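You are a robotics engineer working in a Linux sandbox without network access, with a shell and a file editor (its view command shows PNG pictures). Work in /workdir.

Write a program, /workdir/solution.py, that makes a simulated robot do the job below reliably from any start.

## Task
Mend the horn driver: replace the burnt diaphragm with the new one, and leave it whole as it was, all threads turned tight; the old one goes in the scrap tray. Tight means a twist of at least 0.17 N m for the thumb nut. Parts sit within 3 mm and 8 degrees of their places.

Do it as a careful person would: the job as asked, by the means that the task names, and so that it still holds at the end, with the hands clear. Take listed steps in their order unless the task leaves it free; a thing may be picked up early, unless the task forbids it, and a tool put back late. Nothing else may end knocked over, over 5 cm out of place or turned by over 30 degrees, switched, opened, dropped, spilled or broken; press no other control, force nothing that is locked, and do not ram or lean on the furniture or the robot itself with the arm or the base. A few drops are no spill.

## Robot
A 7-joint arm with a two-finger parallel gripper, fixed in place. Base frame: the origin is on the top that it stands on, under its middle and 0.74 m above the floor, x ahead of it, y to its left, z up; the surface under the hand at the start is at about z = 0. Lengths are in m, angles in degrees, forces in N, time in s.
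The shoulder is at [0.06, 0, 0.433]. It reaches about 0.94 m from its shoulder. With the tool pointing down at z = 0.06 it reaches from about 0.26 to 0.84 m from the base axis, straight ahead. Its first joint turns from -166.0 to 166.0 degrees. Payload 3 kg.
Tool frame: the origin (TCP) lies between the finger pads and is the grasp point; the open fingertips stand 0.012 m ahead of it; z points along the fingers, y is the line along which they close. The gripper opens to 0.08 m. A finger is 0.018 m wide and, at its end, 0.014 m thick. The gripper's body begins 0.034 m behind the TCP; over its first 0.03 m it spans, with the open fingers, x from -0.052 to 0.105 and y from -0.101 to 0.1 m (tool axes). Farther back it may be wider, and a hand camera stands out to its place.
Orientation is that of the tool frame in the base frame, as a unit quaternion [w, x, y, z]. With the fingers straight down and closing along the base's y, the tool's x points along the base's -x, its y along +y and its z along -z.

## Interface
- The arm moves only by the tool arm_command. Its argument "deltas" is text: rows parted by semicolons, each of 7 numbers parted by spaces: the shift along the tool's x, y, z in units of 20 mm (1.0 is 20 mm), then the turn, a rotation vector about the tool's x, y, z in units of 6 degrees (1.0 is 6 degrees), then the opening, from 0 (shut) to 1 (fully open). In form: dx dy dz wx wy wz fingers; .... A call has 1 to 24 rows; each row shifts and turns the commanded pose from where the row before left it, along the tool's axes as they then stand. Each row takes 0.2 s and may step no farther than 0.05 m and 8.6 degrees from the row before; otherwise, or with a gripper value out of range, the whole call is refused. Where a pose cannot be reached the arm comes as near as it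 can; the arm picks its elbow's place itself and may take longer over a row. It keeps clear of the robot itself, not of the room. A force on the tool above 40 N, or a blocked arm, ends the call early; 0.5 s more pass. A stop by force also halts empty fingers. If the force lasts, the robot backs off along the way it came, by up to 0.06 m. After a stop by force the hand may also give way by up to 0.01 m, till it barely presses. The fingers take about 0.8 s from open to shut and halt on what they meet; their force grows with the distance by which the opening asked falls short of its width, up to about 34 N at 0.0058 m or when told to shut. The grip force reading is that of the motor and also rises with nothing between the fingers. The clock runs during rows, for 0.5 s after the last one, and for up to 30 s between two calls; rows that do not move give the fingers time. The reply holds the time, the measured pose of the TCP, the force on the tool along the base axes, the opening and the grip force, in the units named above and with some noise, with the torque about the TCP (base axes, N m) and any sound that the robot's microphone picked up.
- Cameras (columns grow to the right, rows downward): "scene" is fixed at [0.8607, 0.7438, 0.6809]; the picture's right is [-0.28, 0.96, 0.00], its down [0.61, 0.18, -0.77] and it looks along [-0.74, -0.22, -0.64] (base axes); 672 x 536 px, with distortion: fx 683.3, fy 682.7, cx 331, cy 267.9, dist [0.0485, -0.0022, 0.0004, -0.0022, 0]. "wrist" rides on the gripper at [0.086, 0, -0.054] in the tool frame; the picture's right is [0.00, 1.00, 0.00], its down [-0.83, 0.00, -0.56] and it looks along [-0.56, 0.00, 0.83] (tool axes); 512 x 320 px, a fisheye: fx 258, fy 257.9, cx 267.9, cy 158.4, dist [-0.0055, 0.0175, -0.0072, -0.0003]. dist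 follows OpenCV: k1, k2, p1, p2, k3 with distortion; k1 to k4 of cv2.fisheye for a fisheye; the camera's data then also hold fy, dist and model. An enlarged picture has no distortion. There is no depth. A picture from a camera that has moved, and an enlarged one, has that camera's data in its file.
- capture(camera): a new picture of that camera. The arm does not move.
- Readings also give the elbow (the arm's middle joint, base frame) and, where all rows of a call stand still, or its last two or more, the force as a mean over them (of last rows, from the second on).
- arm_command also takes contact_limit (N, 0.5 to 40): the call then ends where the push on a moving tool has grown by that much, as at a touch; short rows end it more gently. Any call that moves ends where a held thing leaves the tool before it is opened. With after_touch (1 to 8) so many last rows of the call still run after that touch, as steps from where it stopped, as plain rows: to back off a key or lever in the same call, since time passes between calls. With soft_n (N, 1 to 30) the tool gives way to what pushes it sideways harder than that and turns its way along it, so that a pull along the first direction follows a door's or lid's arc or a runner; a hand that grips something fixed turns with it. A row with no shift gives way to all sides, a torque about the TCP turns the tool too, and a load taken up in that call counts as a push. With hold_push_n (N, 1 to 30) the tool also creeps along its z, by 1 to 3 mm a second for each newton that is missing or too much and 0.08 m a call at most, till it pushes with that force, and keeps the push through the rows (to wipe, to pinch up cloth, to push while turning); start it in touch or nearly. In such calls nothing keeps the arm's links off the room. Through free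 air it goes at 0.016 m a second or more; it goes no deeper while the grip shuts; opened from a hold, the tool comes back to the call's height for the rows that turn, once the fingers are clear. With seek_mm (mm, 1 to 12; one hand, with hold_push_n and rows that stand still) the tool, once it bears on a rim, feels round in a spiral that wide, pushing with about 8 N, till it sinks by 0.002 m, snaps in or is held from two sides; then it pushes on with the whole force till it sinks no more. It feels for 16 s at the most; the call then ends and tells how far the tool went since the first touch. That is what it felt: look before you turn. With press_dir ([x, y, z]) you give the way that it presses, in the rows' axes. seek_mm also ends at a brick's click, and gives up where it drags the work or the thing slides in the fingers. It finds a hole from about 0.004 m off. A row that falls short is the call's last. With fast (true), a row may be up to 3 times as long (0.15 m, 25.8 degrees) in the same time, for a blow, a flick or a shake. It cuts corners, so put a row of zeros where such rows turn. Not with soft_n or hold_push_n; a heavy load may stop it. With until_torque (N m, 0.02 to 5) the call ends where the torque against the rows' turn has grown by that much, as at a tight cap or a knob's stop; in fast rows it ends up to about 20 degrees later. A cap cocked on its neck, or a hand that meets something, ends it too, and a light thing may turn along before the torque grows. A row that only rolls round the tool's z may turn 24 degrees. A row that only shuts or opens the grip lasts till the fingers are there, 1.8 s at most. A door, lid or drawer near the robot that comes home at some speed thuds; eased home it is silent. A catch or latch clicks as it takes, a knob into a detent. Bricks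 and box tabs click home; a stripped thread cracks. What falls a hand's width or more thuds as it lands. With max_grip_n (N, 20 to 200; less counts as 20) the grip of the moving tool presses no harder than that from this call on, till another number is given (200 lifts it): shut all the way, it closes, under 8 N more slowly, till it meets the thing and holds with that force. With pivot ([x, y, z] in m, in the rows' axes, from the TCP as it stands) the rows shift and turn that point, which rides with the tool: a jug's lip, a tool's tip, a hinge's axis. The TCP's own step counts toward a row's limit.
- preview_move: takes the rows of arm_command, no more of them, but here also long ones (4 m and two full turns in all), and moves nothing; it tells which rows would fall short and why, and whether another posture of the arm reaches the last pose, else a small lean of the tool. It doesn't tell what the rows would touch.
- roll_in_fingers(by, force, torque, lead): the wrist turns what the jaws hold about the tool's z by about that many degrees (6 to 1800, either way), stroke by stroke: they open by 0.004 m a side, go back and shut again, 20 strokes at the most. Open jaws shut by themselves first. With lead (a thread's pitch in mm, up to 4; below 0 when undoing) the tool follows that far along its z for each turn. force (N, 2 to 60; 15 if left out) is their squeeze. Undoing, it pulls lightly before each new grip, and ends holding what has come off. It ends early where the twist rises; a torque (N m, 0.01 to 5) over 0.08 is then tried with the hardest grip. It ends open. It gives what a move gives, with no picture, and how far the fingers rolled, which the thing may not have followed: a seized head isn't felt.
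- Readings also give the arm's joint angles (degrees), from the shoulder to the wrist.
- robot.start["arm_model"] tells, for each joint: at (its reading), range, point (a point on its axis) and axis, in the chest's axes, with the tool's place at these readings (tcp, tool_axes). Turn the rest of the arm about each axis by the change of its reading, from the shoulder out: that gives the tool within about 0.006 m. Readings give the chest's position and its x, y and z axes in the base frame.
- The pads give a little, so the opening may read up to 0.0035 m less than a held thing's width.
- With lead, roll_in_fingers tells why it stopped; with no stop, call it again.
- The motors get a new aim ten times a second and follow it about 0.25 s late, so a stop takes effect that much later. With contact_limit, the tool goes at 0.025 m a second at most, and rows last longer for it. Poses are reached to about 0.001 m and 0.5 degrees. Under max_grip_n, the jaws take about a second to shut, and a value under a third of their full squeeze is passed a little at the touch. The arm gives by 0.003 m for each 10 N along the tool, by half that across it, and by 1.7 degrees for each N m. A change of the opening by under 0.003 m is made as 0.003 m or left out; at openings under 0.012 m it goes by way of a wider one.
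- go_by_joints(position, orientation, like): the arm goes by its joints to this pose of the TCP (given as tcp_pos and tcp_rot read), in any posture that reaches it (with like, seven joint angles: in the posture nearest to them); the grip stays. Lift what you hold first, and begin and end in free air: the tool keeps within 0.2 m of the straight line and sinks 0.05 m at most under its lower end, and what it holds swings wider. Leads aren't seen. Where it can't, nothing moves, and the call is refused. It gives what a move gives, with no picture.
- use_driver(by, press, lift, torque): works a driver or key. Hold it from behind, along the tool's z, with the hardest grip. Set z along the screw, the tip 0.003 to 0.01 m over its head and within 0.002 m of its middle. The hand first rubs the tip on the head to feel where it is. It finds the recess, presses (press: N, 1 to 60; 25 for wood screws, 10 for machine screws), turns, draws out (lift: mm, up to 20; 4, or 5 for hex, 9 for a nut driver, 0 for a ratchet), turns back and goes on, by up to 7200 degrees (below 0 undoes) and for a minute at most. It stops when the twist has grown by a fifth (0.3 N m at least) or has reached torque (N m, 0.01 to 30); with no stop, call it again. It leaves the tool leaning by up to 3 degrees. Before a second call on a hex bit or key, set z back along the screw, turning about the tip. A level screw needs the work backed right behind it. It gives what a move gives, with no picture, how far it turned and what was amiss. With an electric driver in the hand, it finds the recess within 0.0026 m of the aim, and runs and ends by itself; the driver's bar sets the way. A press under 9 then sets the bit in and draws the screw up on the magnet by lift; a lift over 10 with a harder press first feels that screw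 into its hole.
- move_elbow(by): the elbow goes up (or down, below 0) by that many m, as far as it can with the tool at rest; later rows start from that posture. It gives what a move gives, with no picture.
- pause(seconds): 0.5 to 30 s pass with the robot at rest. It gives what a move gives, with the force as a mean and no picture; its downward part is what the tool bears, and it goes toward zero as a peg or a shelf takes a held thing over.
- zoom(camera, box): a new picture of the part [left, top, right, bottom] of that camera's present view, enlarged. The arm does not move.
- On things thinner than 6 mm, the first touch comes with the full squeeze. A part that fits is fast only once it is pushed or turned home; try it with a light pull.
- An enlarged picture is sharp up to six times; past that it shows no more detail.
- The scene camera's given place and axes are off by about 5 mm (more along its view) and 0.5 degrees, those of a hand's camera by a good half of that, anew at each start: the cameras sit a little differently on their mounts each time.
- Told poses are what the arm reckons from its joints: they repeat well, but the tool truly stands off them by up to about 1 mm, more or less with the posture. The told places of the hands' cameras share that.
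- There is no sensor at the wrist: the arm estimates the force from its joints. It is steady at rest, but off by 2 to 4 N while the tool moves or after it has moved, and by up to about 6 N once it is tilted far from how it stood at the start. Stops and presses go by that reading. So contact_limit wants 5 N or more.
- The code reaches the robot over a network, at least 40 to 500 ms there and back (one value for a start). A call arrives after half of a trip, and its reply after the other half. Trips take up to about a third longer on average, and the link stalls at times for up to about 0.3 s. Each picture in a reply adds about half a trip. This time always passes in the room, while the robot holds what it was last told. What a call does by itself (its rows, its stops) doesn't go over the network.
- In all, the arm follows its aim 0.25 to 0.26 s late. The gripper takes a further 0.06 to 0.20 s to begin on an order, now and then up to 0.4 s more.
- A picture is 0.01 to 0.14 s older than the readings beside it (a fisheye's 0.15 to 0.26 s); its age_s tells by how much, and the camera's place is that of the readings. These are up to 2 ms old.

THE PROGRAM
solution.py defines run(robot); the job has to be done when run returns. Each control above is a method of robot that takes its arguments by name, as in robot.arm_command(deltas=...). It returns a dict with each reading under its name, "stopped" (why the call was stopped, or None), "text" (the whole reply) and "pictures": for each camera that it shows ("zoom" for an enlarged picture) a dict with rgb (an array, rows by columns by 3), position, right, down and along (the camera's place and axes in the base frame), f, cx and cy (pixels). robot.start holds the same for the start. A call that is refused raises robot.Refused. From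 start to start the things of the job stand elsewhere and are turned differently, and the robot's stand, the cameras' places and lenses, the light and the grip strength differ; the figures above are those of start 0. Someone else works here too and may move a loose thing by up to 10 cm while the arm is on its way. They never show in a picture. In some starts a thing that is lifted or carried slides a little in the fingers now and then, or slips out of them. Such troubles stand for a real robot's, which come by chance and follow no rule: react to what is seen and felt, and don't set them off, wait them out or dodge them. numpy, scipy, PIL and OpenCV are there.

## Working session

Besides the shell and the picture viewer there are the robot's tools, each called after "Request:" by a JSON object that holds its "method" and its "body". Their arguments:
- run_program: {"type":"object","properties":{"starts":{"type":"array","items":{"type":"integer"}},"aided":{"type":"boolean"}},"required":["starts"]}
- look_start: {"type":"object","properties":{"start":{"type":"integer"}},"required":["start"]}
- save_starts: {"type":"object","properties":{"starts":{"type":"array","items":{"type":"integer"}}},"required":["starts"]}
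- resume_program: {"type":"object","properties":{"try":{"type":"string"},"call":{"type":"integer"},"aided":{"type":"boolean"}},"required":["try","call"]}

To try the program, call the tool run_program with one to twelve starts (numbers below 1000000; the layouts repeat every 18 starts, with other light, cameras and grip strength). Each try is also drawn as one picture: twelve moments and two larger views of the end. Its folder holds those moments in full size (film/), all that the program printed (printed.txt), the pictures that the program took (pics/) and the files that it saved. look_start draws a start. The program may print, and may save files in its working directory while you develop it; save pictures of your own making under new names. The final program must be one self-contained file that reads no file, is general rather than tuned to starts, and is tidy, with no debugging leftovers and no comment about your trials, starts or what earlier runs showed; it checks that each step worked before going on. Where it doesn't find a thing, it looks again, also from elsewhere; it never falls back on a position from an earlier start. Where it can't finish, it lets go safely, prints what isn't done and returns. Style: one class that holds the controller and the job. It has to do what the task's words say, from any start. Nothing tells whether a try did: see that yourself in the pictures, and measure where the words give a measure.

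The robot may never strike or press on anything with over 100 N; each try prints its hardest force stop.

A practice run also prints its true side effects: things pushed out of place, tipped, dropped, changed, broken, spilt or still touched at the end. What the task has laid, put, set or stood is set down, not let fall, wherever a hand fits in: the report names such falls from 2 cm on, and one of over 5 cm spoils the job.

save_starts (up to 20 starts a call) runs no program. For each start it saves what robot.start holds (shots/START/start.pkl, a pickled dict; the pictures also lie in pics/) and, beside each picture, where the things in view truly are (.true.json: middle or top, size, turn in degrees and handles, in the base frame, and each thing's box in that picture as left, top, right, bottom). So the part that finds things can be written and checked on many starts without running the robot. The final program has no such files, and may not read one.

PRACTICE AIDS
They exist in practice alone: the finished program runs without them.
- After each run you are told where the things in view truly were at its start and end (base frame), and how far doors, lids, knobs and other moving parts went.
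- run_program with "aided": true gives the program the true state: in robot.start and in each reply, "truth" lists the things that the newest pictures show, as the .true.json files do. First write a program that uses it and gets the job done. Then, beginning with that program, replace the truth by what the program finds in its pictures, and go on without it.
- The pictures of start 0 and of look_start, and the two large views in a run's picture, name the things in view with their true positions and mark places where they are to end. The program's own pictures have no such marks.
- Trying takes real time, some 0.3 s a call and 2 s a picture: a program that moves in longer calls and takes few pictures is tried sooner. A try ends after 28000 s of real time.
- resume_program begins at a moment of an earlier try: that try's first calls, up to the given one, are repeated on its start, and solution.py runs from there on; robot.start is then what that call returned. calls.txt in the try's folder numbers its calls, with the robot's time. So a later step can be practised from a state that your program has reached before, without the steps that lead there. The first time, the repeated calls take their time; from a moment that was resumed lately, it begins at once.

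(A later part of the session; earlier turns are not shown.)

```bash
cd /workdir && cat src/b_motion.py
```

```text
class HornDriverJob:
    """Drives the arm, reads the pictures and carries out the repair.

    A step raises LookupError when a part is not where it was taken to be; the step is then
    begun anew with a fresh look. RuntimeError means that the job cannot go on.
    """

    def __init__(self, robot):
        self.robot = robot
        self.held = None                # the name of the part in the fingers
        self.in_hand = None             # its centre and axes in the tool frame
        self.read(robot.start)
        self.aim, self.grip = self.pose.copy(), 1.0
        lens = robot.start['pictures']['wrist']
        axes = tool_axes(self.pose)
        self.lens = dict(lens, eye=axes.T @ (lens['position'] - self.pose[:3]),
                         axes=np.array([lens['right'], lens['down'], lens['along']]) @ axes)
        self.mount_shift, self.mount_turn = np.zeros(3), np.eye(3)
        self.scene_shift = np.zeros(3)
        self.balance = {}
        self.table_views = []
        self.driver = None              # the magnet's centre and axes
        self.pins = 0.0                 # the pins' direction from the magnet's x
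        self.tray = None                # its centre and turn
        self.fitted = {*NUTS, COVER, BURNT}
        self.stood = set()              # the parts that were seen to stand upright on the table
        self.places = {}                # each part's centre and axes when it was last seen
        # What the arm has to keep clear of; at first that is only the robot's own stand.
        self.bodies = {'stand': [prism(np.array([-0.03, 0.035]), 0, [0.18] * 4, 0.11)]}

    # ---------------------------------------------------------------- moving

    def read(self, reply):
        """Keeps a reply's readings."""
        w, x, y, z = reply['tcp_rot']
        axes = Rotation.from_quat([x, y, z, w]).as_matrix()
        point = np.array(reply['tcp_pos'])
        lean = lean_of(-axes[:, 2])
        turn = angle_of(leaning(lean).T @ -axes[:, 0])
        by_joint = bearing(point) - reply['joint angles'][6]
        self.pose = pose_of(point, by_joint + wrap(turn - by_joint), lean)
        self.opening = reply['opening']
        self.reply = reply

    @staticmethod
    def row(start, end, grip):
        axes = tool_axes(start)
        shift = axes.T @ (end[:3] - start[:3])
        turn = Rotation.from_matrix(axes.T @ tool_axes(end)).as_rotvec(degrees=True)
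        return ' '.join('%.5f' % value for value in (*(shift / 0.02), *(turn / 6), grip))

    def send(self, poses, grips, **limits):
        """Runs through the poses; returns why the arm stopped early, or None."""
        for first in range(0, len(poses), 24):
            rows = []
            for pose, grip in zip(poses[first:first + 24], grips[first:first + 24]):
                rows.append(self.row(self.aim, pose, grip))
                self.aim, self.grip = pose.copy(), grip
            self.read(self.robot.arm_command(deltas=';'.join(rows), **limits))
            fell_short = next((key for key in self.reply if 'out of reach' in key), None)
            stopped = self.reply['stopped'] or fell_short
            if stopped:
                self.aim = self.pose.copy()
            if self.held and (self.opening < 0.004 or 'left the tool' in str(stopped)):
                name = self.let_go()
                raise LookupError(f'the {name} slipped out of the fingers')
            if stopped:
                return stopped
        return None

    def move(self, goal, step=0.03, rest=0, **limits):
        poses = list(between(self.aim, goal, step)) + [goal] * rest
        return self.send(poses, [self.grip] * len(poses), **limits)

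    def set_opening(self, width):
        self.send([self.aim] * 2, [width / FULL_OPENING] * 2)

    def gaps(self, pose, balls, ignore=None):
        """The gaps between the arm, whose hand these balls cover, and each known thing."""
        hand, wrist = pose[:3] + balls[:, :3] @ tool_axes(pose).T, wrist_of(pose)
        forearm = wrist + np.outer(np.arange(0, 0.3, 0.05), unit(SHOULDER + 0.2 * UP - wrist))
        points, radii = np.vstack([hand, forearm]), np.r_[balls[:, 3], [0.07] * len(forearm)]
        gaps = [(hand[:, 2] * np.where(balls[:, 2] > -0.02, 8, 1)).min(),    # fingers may go low
                (apart(hand, SHOULDER) - balls[:, 3]).min() - 0.08]
        gaps += [min((gap_to(body, points) - radii).min() for body in bodies)
                 for name, bodies in self.bodies.items() if name != ignore]
        return np.array(gaps)

    @staticmethod
    def within_reach(pose):
        """Whether the arm, elbow up, gets to a pose without a joint near its end."""
        wrist, way = wrist_of(pose) - SHOULDER, bearing(pose[:3])
        span, out, along = np.linalg.norm(wrist), heading(way), tool_axes(pose)[:, 2]
        if not (least_span(pose) < span < STRETCHED and wrist @ out > 0.12 and abs(way) < 150):
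            return False
        forearm = np.arctan2(wrist @ out, -wrist[2]) - np.arccos(
            (FOREARM ** 2 + span ** 2 - UPPER_ARM ** 2) / (2 * FOREARM * span))
        return (np.degrees(forearm - np.arctan2(along @ out, -along[2])) > WRIST_BEND
                and TURN_RANGE[0] <= pose[3] - way <= TURN_RANGE[1] and np.linalg.norm(pose[4:]) <= 55)

    def arm_reaches(self, pose):
        """Asks the robot whether it gets to a pose."""
        way = [self.aim, *round_the_arm(self.aim, pose)[:-1:4], pose]
        rows = ';'.join(self.row(a, b, self.grip) for a, b in zip(way, way[1:]))
        verdict = str(self.robot.preview_move(deltas=rows).get('would fall short'))
        return str(len(way) - 1) not in re.findall(r'\d+', verdict.split('(')[0])

    def choose(self, options, width, ignore=None):
        """The best of (cost, pose) that the arm reaches; narrow gaps and a long reach cost extra."""
        self.unwind(FLIPPED)
        balls = hand_points(width)
        queue = [(cost, index, False) for index, (cost, _) in enumerate(options)]
        heapq.heapify(queue)
        asked = 0
        while queue and asked < 40:
            cost, index, rated = heapq.heappop(queue)
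            pose = options[index][1]
            if rated:
                asked += 1
                if self.arm_reaches(pose):
                    return pose
            elif self.within_reach(pose) and self.within_reach(raised(pose, 0.02)):
                gaps = self.gaps(pose, balls, ignore)
                if gaps.min() > 0.001:
                    cost += 50 * (np.maximum(1 - gaps / 0.015, 0) ** 2).sum()
                    cost += 4000 * max(span_of(pose) - 0.703, 0)
                    heapq.heappush(queue, (cost, index, True))
        return self.choose(options, width, ignore) if asked and self.unwind(TWISTED) else None

    def keep_elbow_up(self):
        """Raises the elbow when it has swung aside, where it would come near the things around."""
        sideways = heading(bearing(wrist_of(self.pose)) + 90)
        if abs((self.reply['elbow'] - SHOULDER) @ sideways) > 0.14:
            self.read(self.robot.move_elbow(by=0.3))

    def pose_at_joints(self, joints):
        """The TCP's place and the tool's axes at these joint angles."""
        model = self.robot.start['arm_model']
        point, axes = np.array(model['tcp']), np.transpose(model['tool_axes'])
        for index in reversed(range(len(joints))):
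            turn = spin(np.radians(joints[index] - model['at'][index]) * np.array(model['axis'][index]))
            point, axes = model['point'][index] + turn @ (point - model['point'][index]), turn @ axes
        return point + SHOULDER[2] * UP, axes

    def twist(self):
        """How far the roll joints of the upper arm and the forearm stand from the plain posture."""
        return np.abs(self.reply['joint angles'])[[2, 4]].max()

    def unwind(self, limit):
        """Restores the plain posture, high above the table, if the twist is that large; tells if so."""
        if self.twist() < limit:
            return False
        way = bearing(self.aim[:3])
        if self.aim[2] < 0.3:
            high = at_height(self.aim, 0.38) + max(0.48 - apart(self.aim, SHOULDER), 0) * heading(way)
            self.move(raised(self.aim, 0.03))
            self.move(pose_of(high, self.aim[3], 45 * heading(way - 90)[:2]), contact_limit=12)
        if self.pose[2] < 0.29:
            return False
        start, plain = np.array(self.reply['joint angles']), np.array([np.clip(way, -80, 80), *PLAIN_POSTURE])
        for joints in np.linspace(start, plain, int(np.abs(plain - start).max() / 40) + 2)[1:]:
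            point, axes = self.pose_at_joints(joints)
            orientation = np.roll(Rotation.from_matrix(axes).as_quat(), 1)
            self.read(self.robot.go_by_joints(position=point.tolist(), orientation=orientation.tolist(),
                                              like=joints.tolist()))
            self.aim = self.pose.copy()
        return self.twist() < limit

    def free_way(self, goal):
        """The lowest way to a pose that clears everything."""
        start, balls = self.aim, hand_points(max(self.opening, self.grip * FULL_OPENING))
        if self.held:
            centre, axes = self.in_hand
            load = centre + rim_points(part_of(self.held)['shape']) @ axes.T
            balls = np.vstack([balls, np.column_stack([load, np.zeros(len(load))])])
        at_ends = min(self.gaps(end, balls).min() for end in (start, goal))
        swing, lowest = bearing(goal[:3]) - bearing(start[:3]), max(start[2], goal[2])
        for needed, height in product((0.012, 0.003), [lowest, *np.arange(lowest + 0.02, 0.42, 0.02)]):
            lifted = pose_of(at_height(start, height), start[3], start[4:])
            over = pose_of(at_height(goal, height), goal[3], goal[4:])
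            turned_first = pose_of(lifted[:3], goal[3] - swing, start[4:])
            turned_last = pose_of(over[:3], start[3] + swing, goal[4:])
            for detour in ([], [turned_first], [turned_last]):
                corners, way = [start, lifted, *detour, over, goal], [start]
                for a, b in zip(corners, corners[1:]):
                    for pose in [] if np.allclose(a, b) else round_the_arm(a, b):
                        way += list(between(way[-1], pose, 0.045))
                if all(self.gaps(pose, balls).min() >= min(needed, at_ends - 0.002) for pose in way[1:]):
                    return way[1:] + list(between(way[-1], goal, 0.02)) + [goal]
        raise LookupError('there is no free way for the arm')

    def travel(self, goal):
        """Goes to a pose in free air."""
        way = self.free_way(goal)
        self.keep_elbow_up()
        stopped = self.send(way, [self.grip] * len(way))
        if stopped:
            if 'out of reach' in stopped:
                self.unwind(TWISTED)
            raise LookupError('the arm was stopped on its way: ' + stopped)
        self.keep_elbow_up()
        if np.linalg.norm(goal[:3] - self.pose[:3]) > 0.008 or np.abs(goal - self.pose)[3:].max() > 4:
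            raise LookupError('the arm fell short of its goal')

    def approach(self, goal):
        """Goes the last stretch to a pose with care and corrects the aim until it is there."""
        if self.move(goal, 0.005, rest=1, contact_limit=8):
            return False
        for _ in range(4):
            miss = goal - self.pose
            if apart(goal, self.pose) < 0.0004 and np.abs(miss[3:]).max() < 0.35:
                break
            self.move(self.aim + miss * 0.8, rest=1)
        return True

    # ---------------------------------------------------------------- pictures

    def view(self, picture, camera):
        """A picture with its colours balanced and its camera's place corrected."""
        image = picture['rgb'].astype(np.float32) / 255
        if camera not in self.balance:
            top = image.max(2)
            grey = image[(top - image.min(2) < 0.27 * top) & (top > 0.18) & (top < 0.75)]
            self.balance[camera] = np.median(grey / grey.mean(1, keepdims=True), 0), np.median(grey)
        gains, level = self.balance[camera]
        image /= gains
        view = dict(picture, image=image, level=level, hsv=cv2.cvtColor(image, cv2.COLOR_RGB2HSV),
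                    tool=tool_axes(self.pose) if camera == 'wrist' else None)
        self.place_camera(view)
        return view

    def place_camera(self, view):
        tool = view['tool']
        view['eye'] = np.array(view['position'])
        view['axes'] = np.array([view['right'], view['down'], view['along']])
        if tool is None:
            view['eye'] += self.scene_shift
        else:
            view['eye'] += tool @ self.mount_shift
            view['axes'] = view['axes'] @ (tool @ self.mount_turn @ tool.T).T

    def wide(self, camera):
        return self.view(self.robot.capture(camera=camera)['pictures'][camera], camera)

    def close_up(self, centre, radius):
        """An enlarged picture from the hand's camera of a ball in space."""
        local = tool_axes(self.pose).T @ (centre - self.pose[:3])
        ways = unit(lattice([-1, 0, 1], [-1, 0, 1], [-1, 0, 1])[:, :3])
        pixels = project(self.lens, local + radius * ways)
        size = self.lens['rgb'].shape[1::-1]
        box = np.clip([pixels.min(0), pixels.max(0)], 0, size).round().astype(int)
        if (box[1] - box[0]).min() < 16:
            raise LookupError("the place is out of the hand camera's sight")
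        reply = self.robot.zoom(camera='wrist', box=box.ravel().tolist())
        return self.view(reply['pictures']['zoom'], 'wrist')

    def patches(self, view, name, floor=0.0, around=SHOULDER, half=1.0):
        """Things that look like this one in a wide picture, likeliest first: (score, centre, turn)."""
        colour, z, area = LOOKS[kind_of(name)]
        others = ['leaflet', *(nut for nut in NUTS if name in NUTS and nut in self.fitted)]
        if floor == 0 and name in (*NUTS, BURNT, NEW):
            others.append('magnet')
        screens = [body for other in others for body in self.bodies.get(other, [])]
        step = 0.0025 if half > 0.5 else 0.0015
        grid = level_grid(around, half, step, floor + z)
        table = sample(view, mask_of(view, 'table'), grid, np.nan)
        mask = (sample(view, mask_of(view, colour), grid) > 0.5).astype(np.uint8)
        mask = cv2.morphologyEx(mask, cv2.MORPH_CLOSE, np.ones((3, 3), np.uint8))
        found = []
        for outline in cv2.findContours(mask, cv2.RETR_EXTERNAL, cv2.CHAIN_APPROX_SIMPLE)[0]:
            size = cv2.contourArea(cv2.convexHull(outline)) * step ** 2 / area
            if not 0.3 < size < 2.5:
                continue
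            middle, sides, turn = cv2.minAreaRect(outline)
            centre = grid[0, 0] + step * np.array([*middle, 0])
            sight = np.linspace(view['eye'], centre, 400)
            if any(gap_to(body, sight).min() < -0.003 for body in screens):
                continue
            ring = middle + heading(np.arange(0, 360, 10))[:, :2] * (max(sides) / 2 + 0.025 / step)
            about = cv2.remap(table, ring[None].astype(np.float32), None, cv2.INTER_NEAREST)
            on_table = np.nansum(about) / max(np.isfinite(about).sum(), 18)
            score = min(size, 1 / size) ** 0.5 * min(sides) / max(sides) * (0.1 + 0.9 * on_table)
            found.append((score, centre, turn + 90 * (sides[1] > sides[0])))
        return sorted(found, key=lambda patch: -patch[0])

    def find_leaflet(self, views, near):
        """Fits the outline of the standing leaflet's printed face, which is turned toward near."""
        half_width, half_depth, height = LEAFLET
        whites = [np.log(cv2.GaussianBlur(view['image'].min(2), (0, 0), 1.2) + 0.05) for view in views]

        def frame(margin):
            across, rise = np.linspace(-half_width, half_width, 14), np.linspace(0.05, 0.95, 7)
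            y = np.r_[across, across, [half_width + margin] * 7, [-half_width - margin] * 7]
            up = np.r_[[-margin / height] * 14, [1 + margin / height] * 14, rise, rise]
            return np.stack([half_depth * (up - 1), y, height * up], -1)

        def best(origin, turns, depths, shifts, margin):
            marks, weights = np.vstack([frame(-margin), frame(margin)]), np.repeat([2, 1, 1], 14) / 56
            offsets, results = lattice(depths, shifts, [0])[:, :3], []
            for turn in turns:
                centres = at_height(origin, 0) + offsets @ about_z(turn).T
                score = -0.01 * np.linalg.norm(offsets, axis=1)
                for view, white in zip(views, whites):
                    seen = sample(view, white, centres[:, None] + marks @ about_z(turn).T, np.nan)
                    brighter = np.clip((seen[:, :42] - seen[:, 42:]) / 0.25, -0.3, 1)
                    score += np.nan_to_num(brighter - 0.35) @ weights
                results.append((score.max(), centres[score.argmax()], turn))
            return max(results, key=lambda result: result[0])

        _, centre, turn = best(near, np.arange(0, 360, 4), np.arange(0.14, 0.5, 0.01),
                               np.arange(-0.25, 0.25, 0.015), 0.012)
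        score, centre, turn = best(centre, turn + np.arange(-4, 4.1), np.arange(-0.016, 0.017, 0.002),
                                   np.arange(-0.024, 0.025, 0.004), 0.006)
        if score > 0.2:
            self.bodies['leaflet'] = [tent(centre, turn)]
```

```bash
cd /workdir && cat src/c_fit.py
```

```text
    # ---------------------------------------------------------------- fitting shapes

    def fit(self, shape, place, views, freedom, reaches, colour=False, frame=np.eye(3), calibrate=False):
        """Moves a shape until its edges lie on those of the pictures.

        freedom tells how far it may shift along and turn about the axes of frame (m, radians).
        With colour, the borders of its coloured pieces are used; with calibrate, the hand camera's
        mount is corrected too. Returns the place and the share of edges that were found there.
        """
        centre, axes = place
        spread = np.r_[freedom, np.repeat([0.002, 0.004], 3) * calibrate]
        moved = np.zeros(12)
        for reach in reaches:
            slopes, offsets, weights = [], [], []
            for view in views:
                points, across, pieces, borders = outlines(shape, axes.T @ (view['eye'] - centre))
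                points, across, image = centre + points @ axes.T, across @ axes.T, view['image']
                if colour:
                    tint = next(piece[5] for piece in shape if piece[5])
                    use = borders & np.array([piece[5] == tint for piece in shape])[pieces]
                    points, across, image = points[use], across[use], mask_of(view, tint)
                if not len(points):
                    return place, 0.0
                offset, weight = find_edges(view, image, points, across, reach, colour)
                slopes.append(np.hstack([across @ frame, np.cross(points - centre, across) @ frame,
                                         -across @ view['tool'],
                                         -np.cross(points - view['eye'], across) @ view['tool']]))
                offsets.append(offset)
                weights.append(weight)
            slopes, offsets, weights = map(np.concatenate, (slopes, offsets, weights))
            slopes, step = slopes * spread / reach, np.zeros(12)
            for tolerance in (1.0, 0.7, 0.5, 0.35, 0.35):
                trust = 4 * weights / (1 + ((offsets / reach - slopes @ step) / tolerance) ** 2) ** 2
                step = np.linalg.solve(slopes.T @ (slopes * trust[:, None]) + np.eye(12),
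                                       slopes.T @ (trust * offsets / reach) - moved)
            moved += step
            step *= spread
            centre, axes = centre + frame @ step[:3], spin(frame @ step[3:6]) @ axes
            if calibrate:
                self.mount_shift += step[6:9]
                self.mount_turn = spin(step[9:]) @ self.mount_turn
                for view in views:
                    self.place_camera(view)
        return (centre, axes), np.mean((weights > 0.15) & (np.abs(offsets) < 0.6 * reach))

    @staticmethod
    def contrast(shape, place, views):
        """How well the edges of a shape's off-centre pieces show at this place."""
        centre, axes = place
        marks = np.array([bool(piece[0] or piece[1]) for piece in shape])
        steps = []
        for view in views:
            points, across, pieces, _ = outlines(shape, axes.T @ (view['eye'] - centre))
            pairs = points[:, None] + np.array([[-0.0008], [0.0008]]) * across[:, None]
            seen = sample(view, view['image'], centre + pairs @ axes.T, np.nan)[marks[pieces]]
            steps += list(np.linalg.norm(seen[:, 0] - seen[:, 1], axis=1) / (seen.max((1, 2)) + 0.1))
        return np.mean(np.minimum(np.nan_to_num(steps), 0.4)) if steps else 0.0

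    def turned_to_fit(self, shape, place, views, turns):
        """The turn about its own axis, of those given, at which a shape's marks show best."""
        centre, axes = place
        return max(turns, key=lambda turn: self.contrast(shape, (centre, axes @ about_z(turn)), views))

    def best_fit(self, shape, starts, views, freedom, frame=np.eye(3)):
        """Fits a shape's round pieces from several starts, with and without the help of colour."""
        shape, fits = round_pieces(shape), []
        for start in starts:
            by_colour, _ = self.fit(shape, start, views, freedom, COARSE + MEDIUM, True, frame)
            for place, reaches in ((start, MEDIUM + FINE), (by_colour, MEDIUM + FINE), (by_colour, FINE[1:])):
                fits.append(self.fit(shape, place, views, freedom, reaches, frame=frame))
        return sorted(fits, key=lambda fit: -fit[1])

    def fit_loose(self, name, views, centre, turn):
        """The place of a part that lies near this centre in any attitude."""
        shape, period = part_of(name)['shape'], part_of(name)['period']
        floor, sliding, starts = centre[2] - LOOKS[kind_of(name)][1], [0.01, 0.01, 0, 0, 0, 0.3], []
        if name in NUTS:
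            leans = [UPRIGHT, (180, 0), *(heading(np.arange(0, 360, 30))[:, :2] * 73)]
        else:
            leans = [UPRIGHT, *(heading(np.arange(0, 360, 45))[:, :2] * 22)]
        for axes in map(leaning, leans):
            resting = at_height(centre, floor - (rim_points(shape) @ axes[2]).min()), axes
            starts.append(self.fit(round_pieces(shape), resting, views, sliding, COARSE, colour=True)[0])
        freedom = [0.01, 0.01, 0.01, 0.3, 0.3, 0.3]
        for (centre, axes), support in self.best_fit(shape, starts, views, freedom):
            if (centre + rim_points(shape) @ axes.T)[:, 2].min() > -0.004:
                axes = leaning(lean_of(axes[:, 2])) @ about_z(turn)
                if not period:
                    return (centre, axes), support
                turns = np.arange(-period / 2, period / 2, 1.0)
                axes = axes @ about_z(self.turned_to_fit(shape, (centre, axes), views, turns))
                return self.fit(shape, (centre, axes), views, freedom, FINE)
        return starts[0], 0.0

    def driver_shape(self):
        """What shows of the driver with the parts that are on it now."""
        if COVER in self.fitted:
            floor = COVER_TOP
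            shape = shifted(round_pieces(PARTS[COVER]['shape']), 0, 0, PARTS[COVER]['seat'])
        else:
            floor = MAGNET_TOP
            shape = [(0, 0, floor, floor, 0.060, None)]
            for kind in self.fitted:
                shape += shifted(round_pieces(PARTS[kind]['shape']), 0, 0, PARTS[kind]['seat'])
            if not self.fitted:
                shape += [(0, 0, floor, floor, 0.0133, 'red'), (0, 0, floor, floor, 0.0159, None)]
                shape += self.pin_shape(self.pins)
        for nut, (x, y) in zip(NUTS, STUDS):
            if nut in self.fitted:
                head = [(*piece[:5], None) for piece in PARTS['nut']['shape'][1:]]
                shape += shifted(head, x, y, PARTS['nut']['seat'])
            else:
                shape += shifted(self.stud_shape(floor), x, y, 0)
        return shape

    @staticmethod
    def stud_shape(floor):
        return [(0, 0, floor, STUD_TOP - 0.0014, 0.0029, None), (0, 0, STUD_TOP, STUD_TOP, 0.0021, None)]

    @staticmethod
    def pin_shape(turn):
        return [(*(side * PIN_RADIUS * heading(turn)[:2]), MAGNET_TOP, PIN_TOP, 0.0012, None)
                for side in (-1, 1)]

    def fit_driver(self, views, near=None, calibrate=False):
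        """Fits the driver from its last place, or afresh near a point; tells whether it fits."""
        shape, place = self.driver_shape(), self.driver
        sliding, turning = [0.01, 0.01, 0, 0, 0, 0], [0.005, 0.005, 0, 0, 0, 0.05]
        if near is not None:
            place = at_height(near, 0), np.eye(3) if place is None else place[1]
            place, _ = self.fit(shape, place, views, sliding, COARSE, colour=True, calibrate=calibrate)
        place, _ = self.fit(round_pieces(shape), place, views, sliding, MEDIUM, calibrate=calibrate)
        turns = np.arange(-4, 4.1, 0.5) if near is None else np.arange(-60, 60, 0.7)
        place = place[0], place[1] @ about_z(self.turned_to_fit(shape, place, views, turns))
        if not self.fitted:
            self.pins = max((0, 60, 120), key=lambda turn: self.contrast(self.pin_shape(turn), place, views))
            shape = self.driver_shape()
        place, support = self.fit(shape, place, views, turning, FINE, calibrate=calibrate)
        if support < 0.45:
            return False
        self.driver = centre, axes = place
        self.bodies['magnet'] = [post(centre, 0.063, MAGNET_TOP)] + [
            post(centre + axes @ [x, y, 0], 0.004, STUD_TOP) for x, y in STUDS]
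        for name in self.fitted:
            self.note(name, self.seat_of(name))
        return True

    def seat_of(self, name):
        """A part's centre and axes when it is home on the driver."""
        centre, axes = self.driver
        x, y = STUDS[NUTS.index(name)] if name in NUTS else (0, 0)
        turn = self.pins if name in (NEW, BURNT) else 0
        return centre + axes @ [x, y, part_of(name)['seat']], axes @ about_z(turn)

    def note(self, name, place):
        self.places[name] = place
        self.bodies[name] = bodies_of(part_of(name)['shape'], *place)

    # ---------------------------------------------------------------- finding things

    def hover(self, point, height, turn=None, unlike=None):
        """Brings the hand over a point to look at it: at about this turn, or far from that one."""
        way, options = bearing(point), []
        for offset in np.arange(TURN_RANGE[0] + 5, TURN_RANGE[1], 15):
            if unlike is None:
                cost = 0.03 * abs(way + offset - (self.aim[3] if turn is None else turn))
            else:
                cost = 0.1 * abs(abs(way + offset - unlike) - 120)
            for lean in (0, 10, 20, -10, -20, -30):
                for extra in (0, 0.03, 0.07):
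                    pose = pose_of(point, way + offset, heading(way - 90)[:2] * lean)
                    options.append((cost + 0.5 * abs(lean) + 150 * extra, backed(pose, height + extra)))
        pose = self.choose(options, FULL_OPENING)
        if pose is not None:
            self.travel(pose)
        return pose is not None

    def sightings(self, name, last, floor=0.0):
        """Places at which to look for a thing: where it was, then wherever a wider look shows it."""
        if last is not None:
            yield last
        middle = 0.0 if self.driver is None else bearing(self.driver[0])
        outlooks = [None] if last is None else [None, last]
        outlooks += [SHOULDER + 0.5 * heading(middle + turn) for turn in (0, -35, 35, -70, 70)]
        for outlook in outlooks:
            if outlook is not None and not self.hover(at_height(outlook, 0), 0.33, bearing(outlook)):
                continue
            for camera in ('scene',) if outlook is None else ('wrist', 'scene'):
                for score, centre, _ in self.patches(self.wide(camera), name, floor)[:2]:
                    if score > 0.15 or floor > 0 and score > 0.05:
                        yield centre

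    def see_cork(self, view, around):
        for score, centre, turn in self.patches(view, 'cork', 0, around, 0.25)[:1]:
            if score > 0.55:
                self.bodies['cork'] = [prism(centre, turn, [0.041] * 4, 0.010), post(centre, 0.024, 0.018)]

    def see_tray(self, view, least):
        """Notes the tray if it shows well enough in this picture."""
        half_length, half_width, height, floor = TRAY
        for score, centre, turn in self.patches(view, 'tray')[:1]:
            if score > least:
                self.tray = at_height(centre, floor), turn
                halves = [half_length, half_width] * 2
                self.bodies['tray'] = [
                    prism(centre + (out - 0.002) * heading(side), side, [0.004, span] * 2, height)
                    for side, out, span in zip(turn + np.arange(0, 360, 90), halves, halves[::-1])]
                return True
        return False

    def see_driver(self, turn=None):
        """Looks at the driver from above and notes its exact place."""
        self.hover(at_height(self.driver[0], 0.06), 0.08, turn)
        if self.fit_driver([self.close_up(at_height(self.driver[0], 0.06), 0.068)]):
            return
        top = next((kind for kind in (COVER, NEW, BURNT) if kind in self.fitted), 'pole')
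        for near in self.sightings(top, self.driver[0], MAGNET_TOP):
            if self.hover(at_height(near, 0.06), 0.12):
                for _, centre, _ in self.patches(self.wide('wrist'), top, MAGNET_TOP, near, 0.2)[:1]:
                    self.hover(at_height(centre, 0.06), 0.08, turn)
                    if self.fit_driver([self.close_up(at_height(centre, 0.06), 0.075)], centre):
                        return
        raise LookupError('the driver is not to be seen')

    def stud_offset(self, name):
        """How far a nut's stud, seen from close by, stands from where it was taken to be."""
        foot = at_height(self.seat_of(name)[0], 0)
        views = [self.close_up(foot + 0.062 * UP, 0.016)]
        (centre, _), support = self.fit(self.stud_shape(COVER_TOP), (foot, np.eye(3)), views,
                                        [0.001, 0.001, 0, 0, 0, 0], FINE)
        return (centre - foot) * (support > 0.6)

    def close_up_of(self, name, place):
        return self.close_up(place[0], part_of(name)['size'] + 0.008)

    def shows_at(self, name, place):
        """Whether a part lies at about this place, in the hand camera's sight; notes it if so."""
        shape, views = part_of(name)['shape'], [self.close_up_of(name, place)]
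        place, _ = self.best_fit(shape, [place], views, [0.005, 0.005, 0, 0, 0, 0])[0]
        if part_of(name)['period']:
            place = place[0], place[1] @ about_z(self.turned_to_fit(shape, place, views, np.arange(-12, 13)))
        place, support = self.fit(shape, place, views, [0.003, 0.003, 0, 0, 0, 0.03], FINE)
        if support > 0.55:
            self.note(name, place)
        return support > 0.55

    def locate(self, name):
        """Finds a loose part, measures it from two sides and notes its place."""
        last, axes = self.places.get(name, (None, np.eye(3)))
        on_driver = COVER_TOP if COVER in self.fitted else MAGNET_TOP
        for near in self.sightings(name, last):
            over_driver = apart(near, self.driver[0]) < 0.09
            if not self.hover(at_height(near, 0.06 if over_driver else 0.015), 0.1):
                continue
            if near is last and name in self.stood and self.shows_at(name, self.places[name]):
                return
            view = self.wide('wrist')
            self.see_cork(view, near)
            found = self.patches(view, name, 0, near, 0.2)
            found += [(score + 0.5, centre, turn) for score, centre, turn in
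                      self.patches(view, name, on_driver, near, 0.2) if apart(centre, self.driver[0]) < 0.065]
            if near is last and last[2] < 0.04:
                found.append((0.2, at_height(last, LOOKS[kind_of(name)][1]), 0))
            for _, centre, _ in sorted(found, key=lambda patch: 3 * apart(patch[1], near) - patch[0])[:2]:
                if apart(centre, near) > 0.02 and not self.hover(centre, 0.1):
                    continue
                radius = part_of(name)['size'] + 0.014
                near, views = centre, [self.close_up(centre, radius)]
                self.hover(centre, 0.1, unlike=self.aim[3])
                views.append(self.close_up(centre, radius))
                place, support = self.fit_loose(name, views, centre, angle_of(axes[:, 0]))
                if support > (0.7 if name in NUTS else 0.5):    # a small shape fits clutter more easily
                    self.see_cork(self.wide('wrist'), centre)
                    self.swap_nuts(name, place)
                    self.note(name, place)
                    self.stood.discard(name)
                    return
        raise LookupError(f'the {name} is not to be seen')

    def swap_nuts(self, name, place):
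        """The nuts are alike: when the one found is another, that one takes over the lost one's part."""
        for other in set(NUTS) - self.fitted - {name} if name in NUTS else ():
            if apart(self.places[other][0], place[0]) < 0.012:
                self.note(other, self.places[name])
                self.stood.discard(other)

    def measure_held(self):
        """Measures how the part sits in the fingers, between which it can only slide and swivel."""
        part, tool = part_of(self.held), tool_axes(self.pose)
        shape, (centre, axes) = part['shape'], self.held_place(self.pose)
        views = [self.close_up(centre - 0.003 * UP, part['size'] + 0.01)]
        freedom = [0.004, 0.0004, 0.004, 0.006, 0.1, 0.006]
        for slips, pitches, least in (((0, 0.0055), (0, -2.5, 2.5), 0.7),
                                      ((0, 0.0055, 0.011), (0, -8, 8, -16, 16, -28, 28), 0.45)):
            starts = [(centre - slip * UP, spin(np.radians(pitch) * tool[:, 1]) @ axes)
                      for slip in slips for pitch in pitches]
            place, support = self.best_fit(shape, starts, views, freedom, tool)[0]
            if support > least:
                break
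        else:
            raise LookupError(f'the {self.held} does not show well in the fingers')
        if part['period']:
            turn = self.turned_to_fit(shape, place, views, np.arange(-25, 25, 0.5))
            place, freedom[5] = (place[0], place[1] @ about_z(turn)), 0.03
            place, _ = self.fit(shape, place, views, freedom, FINE, frame=tool)
        self.in_hand = tool.T @ (place[0] - self.pose[:3]), tool.T @ place[1]

    def held_place(self, pose):
        tool = tool_axes(pose)
        return pose[:3] + tool @ self.in_hand[0], tool @ self.in_hand[1]

    def survey(self):
        """Finds the driver and what stands round it, and corrects the hand camera on the driver."""
        scene = self.view(self.robot.start['pictures']['scene'], 'scene')
        guesses = [centre for _, centre, _ in self.patches(scene, COVER, MAGNET_TOP)]
        self.move(pose_of(at_height(self.aim, max(self.aim[2], 0.33)), self.aim[3]))
        with suppress(self.robot.Refused):
            self.unwind(TWISTED)
        for near in self.sightings(COVER, guesses[0] if guesses else None, MAGNET_TOP):
            if not self.hover(at_height(near, 0), 0.33, bearing(near)):
                continue
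            self.balance.pop('wrist', None)                 # the colours are balanced round the driver
            above = self.wide('wrist')
            found = [centre for score, centre, _ in self.patches(above, COVER, MAGNET_TOP, near, 0.2)
                     if score > 0.35]
            if found:
                break
        else:
            raise LookupError('the driver is not to be seen')
        centre, self.table_views = found[0], [scene, self.wide('scene'), above]
        for turn in (-85, 85, 170):
            self.hover(at_height(centre, 0), 0.33, bearing(centre) + turn)
            self.table_views.append(self.wide('wrist'))
        for _, seen, _ in self.patches(scene, COVER, MAGNET_TOP)[:1]:
            if apart(seen, centre) < 0.04:
                self.scene_shift += centre - seen
        for view in self.table_views:
            self.place_camera(view)
        self.find_leaflet(self.table_views, centre)
        self.bodies['magnet'] = [post(centre, 0.07, 0.09)]

        views = []
        for turn, height, aside in ((170, 0.16, 0.03), (170, 0.12, 0), (90, 0.14, -0.03), (10, 0.12, 0),
                                    (0, 0.17, 0.035), (-70, 0.135, 0)):
            turn += bearing(centre)
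            self.travel(pose_of(at_height(centre, height) + aside * heading(turn + 90), turn))
            views.append(self.close_up(at_height(centre, 0.066), 0.072))
            if height > 0.13:
                self.table_views.append(self.wide('wrist'))
        if not self.fit_driver(views, centre, calibrate=True):
            raise LookupError('the driver does not show well')
        for view in self.table_views:
            self.place_camera(view)
        self.find_leaflet(self.table_views, centre)
        for view in self.table_views:
            if 'cork' not in self.bodies:
                self.see_cork(view, centre)
            if self.tray is None:
                self.see_tray(view, 0.4)
            for score, seen, _ in [] if NEW in self.places else self.patches(view, NEW)[:1]:
                if score > 0.3:
                    self.note(NEW, (seen, np.eye(3)))
```

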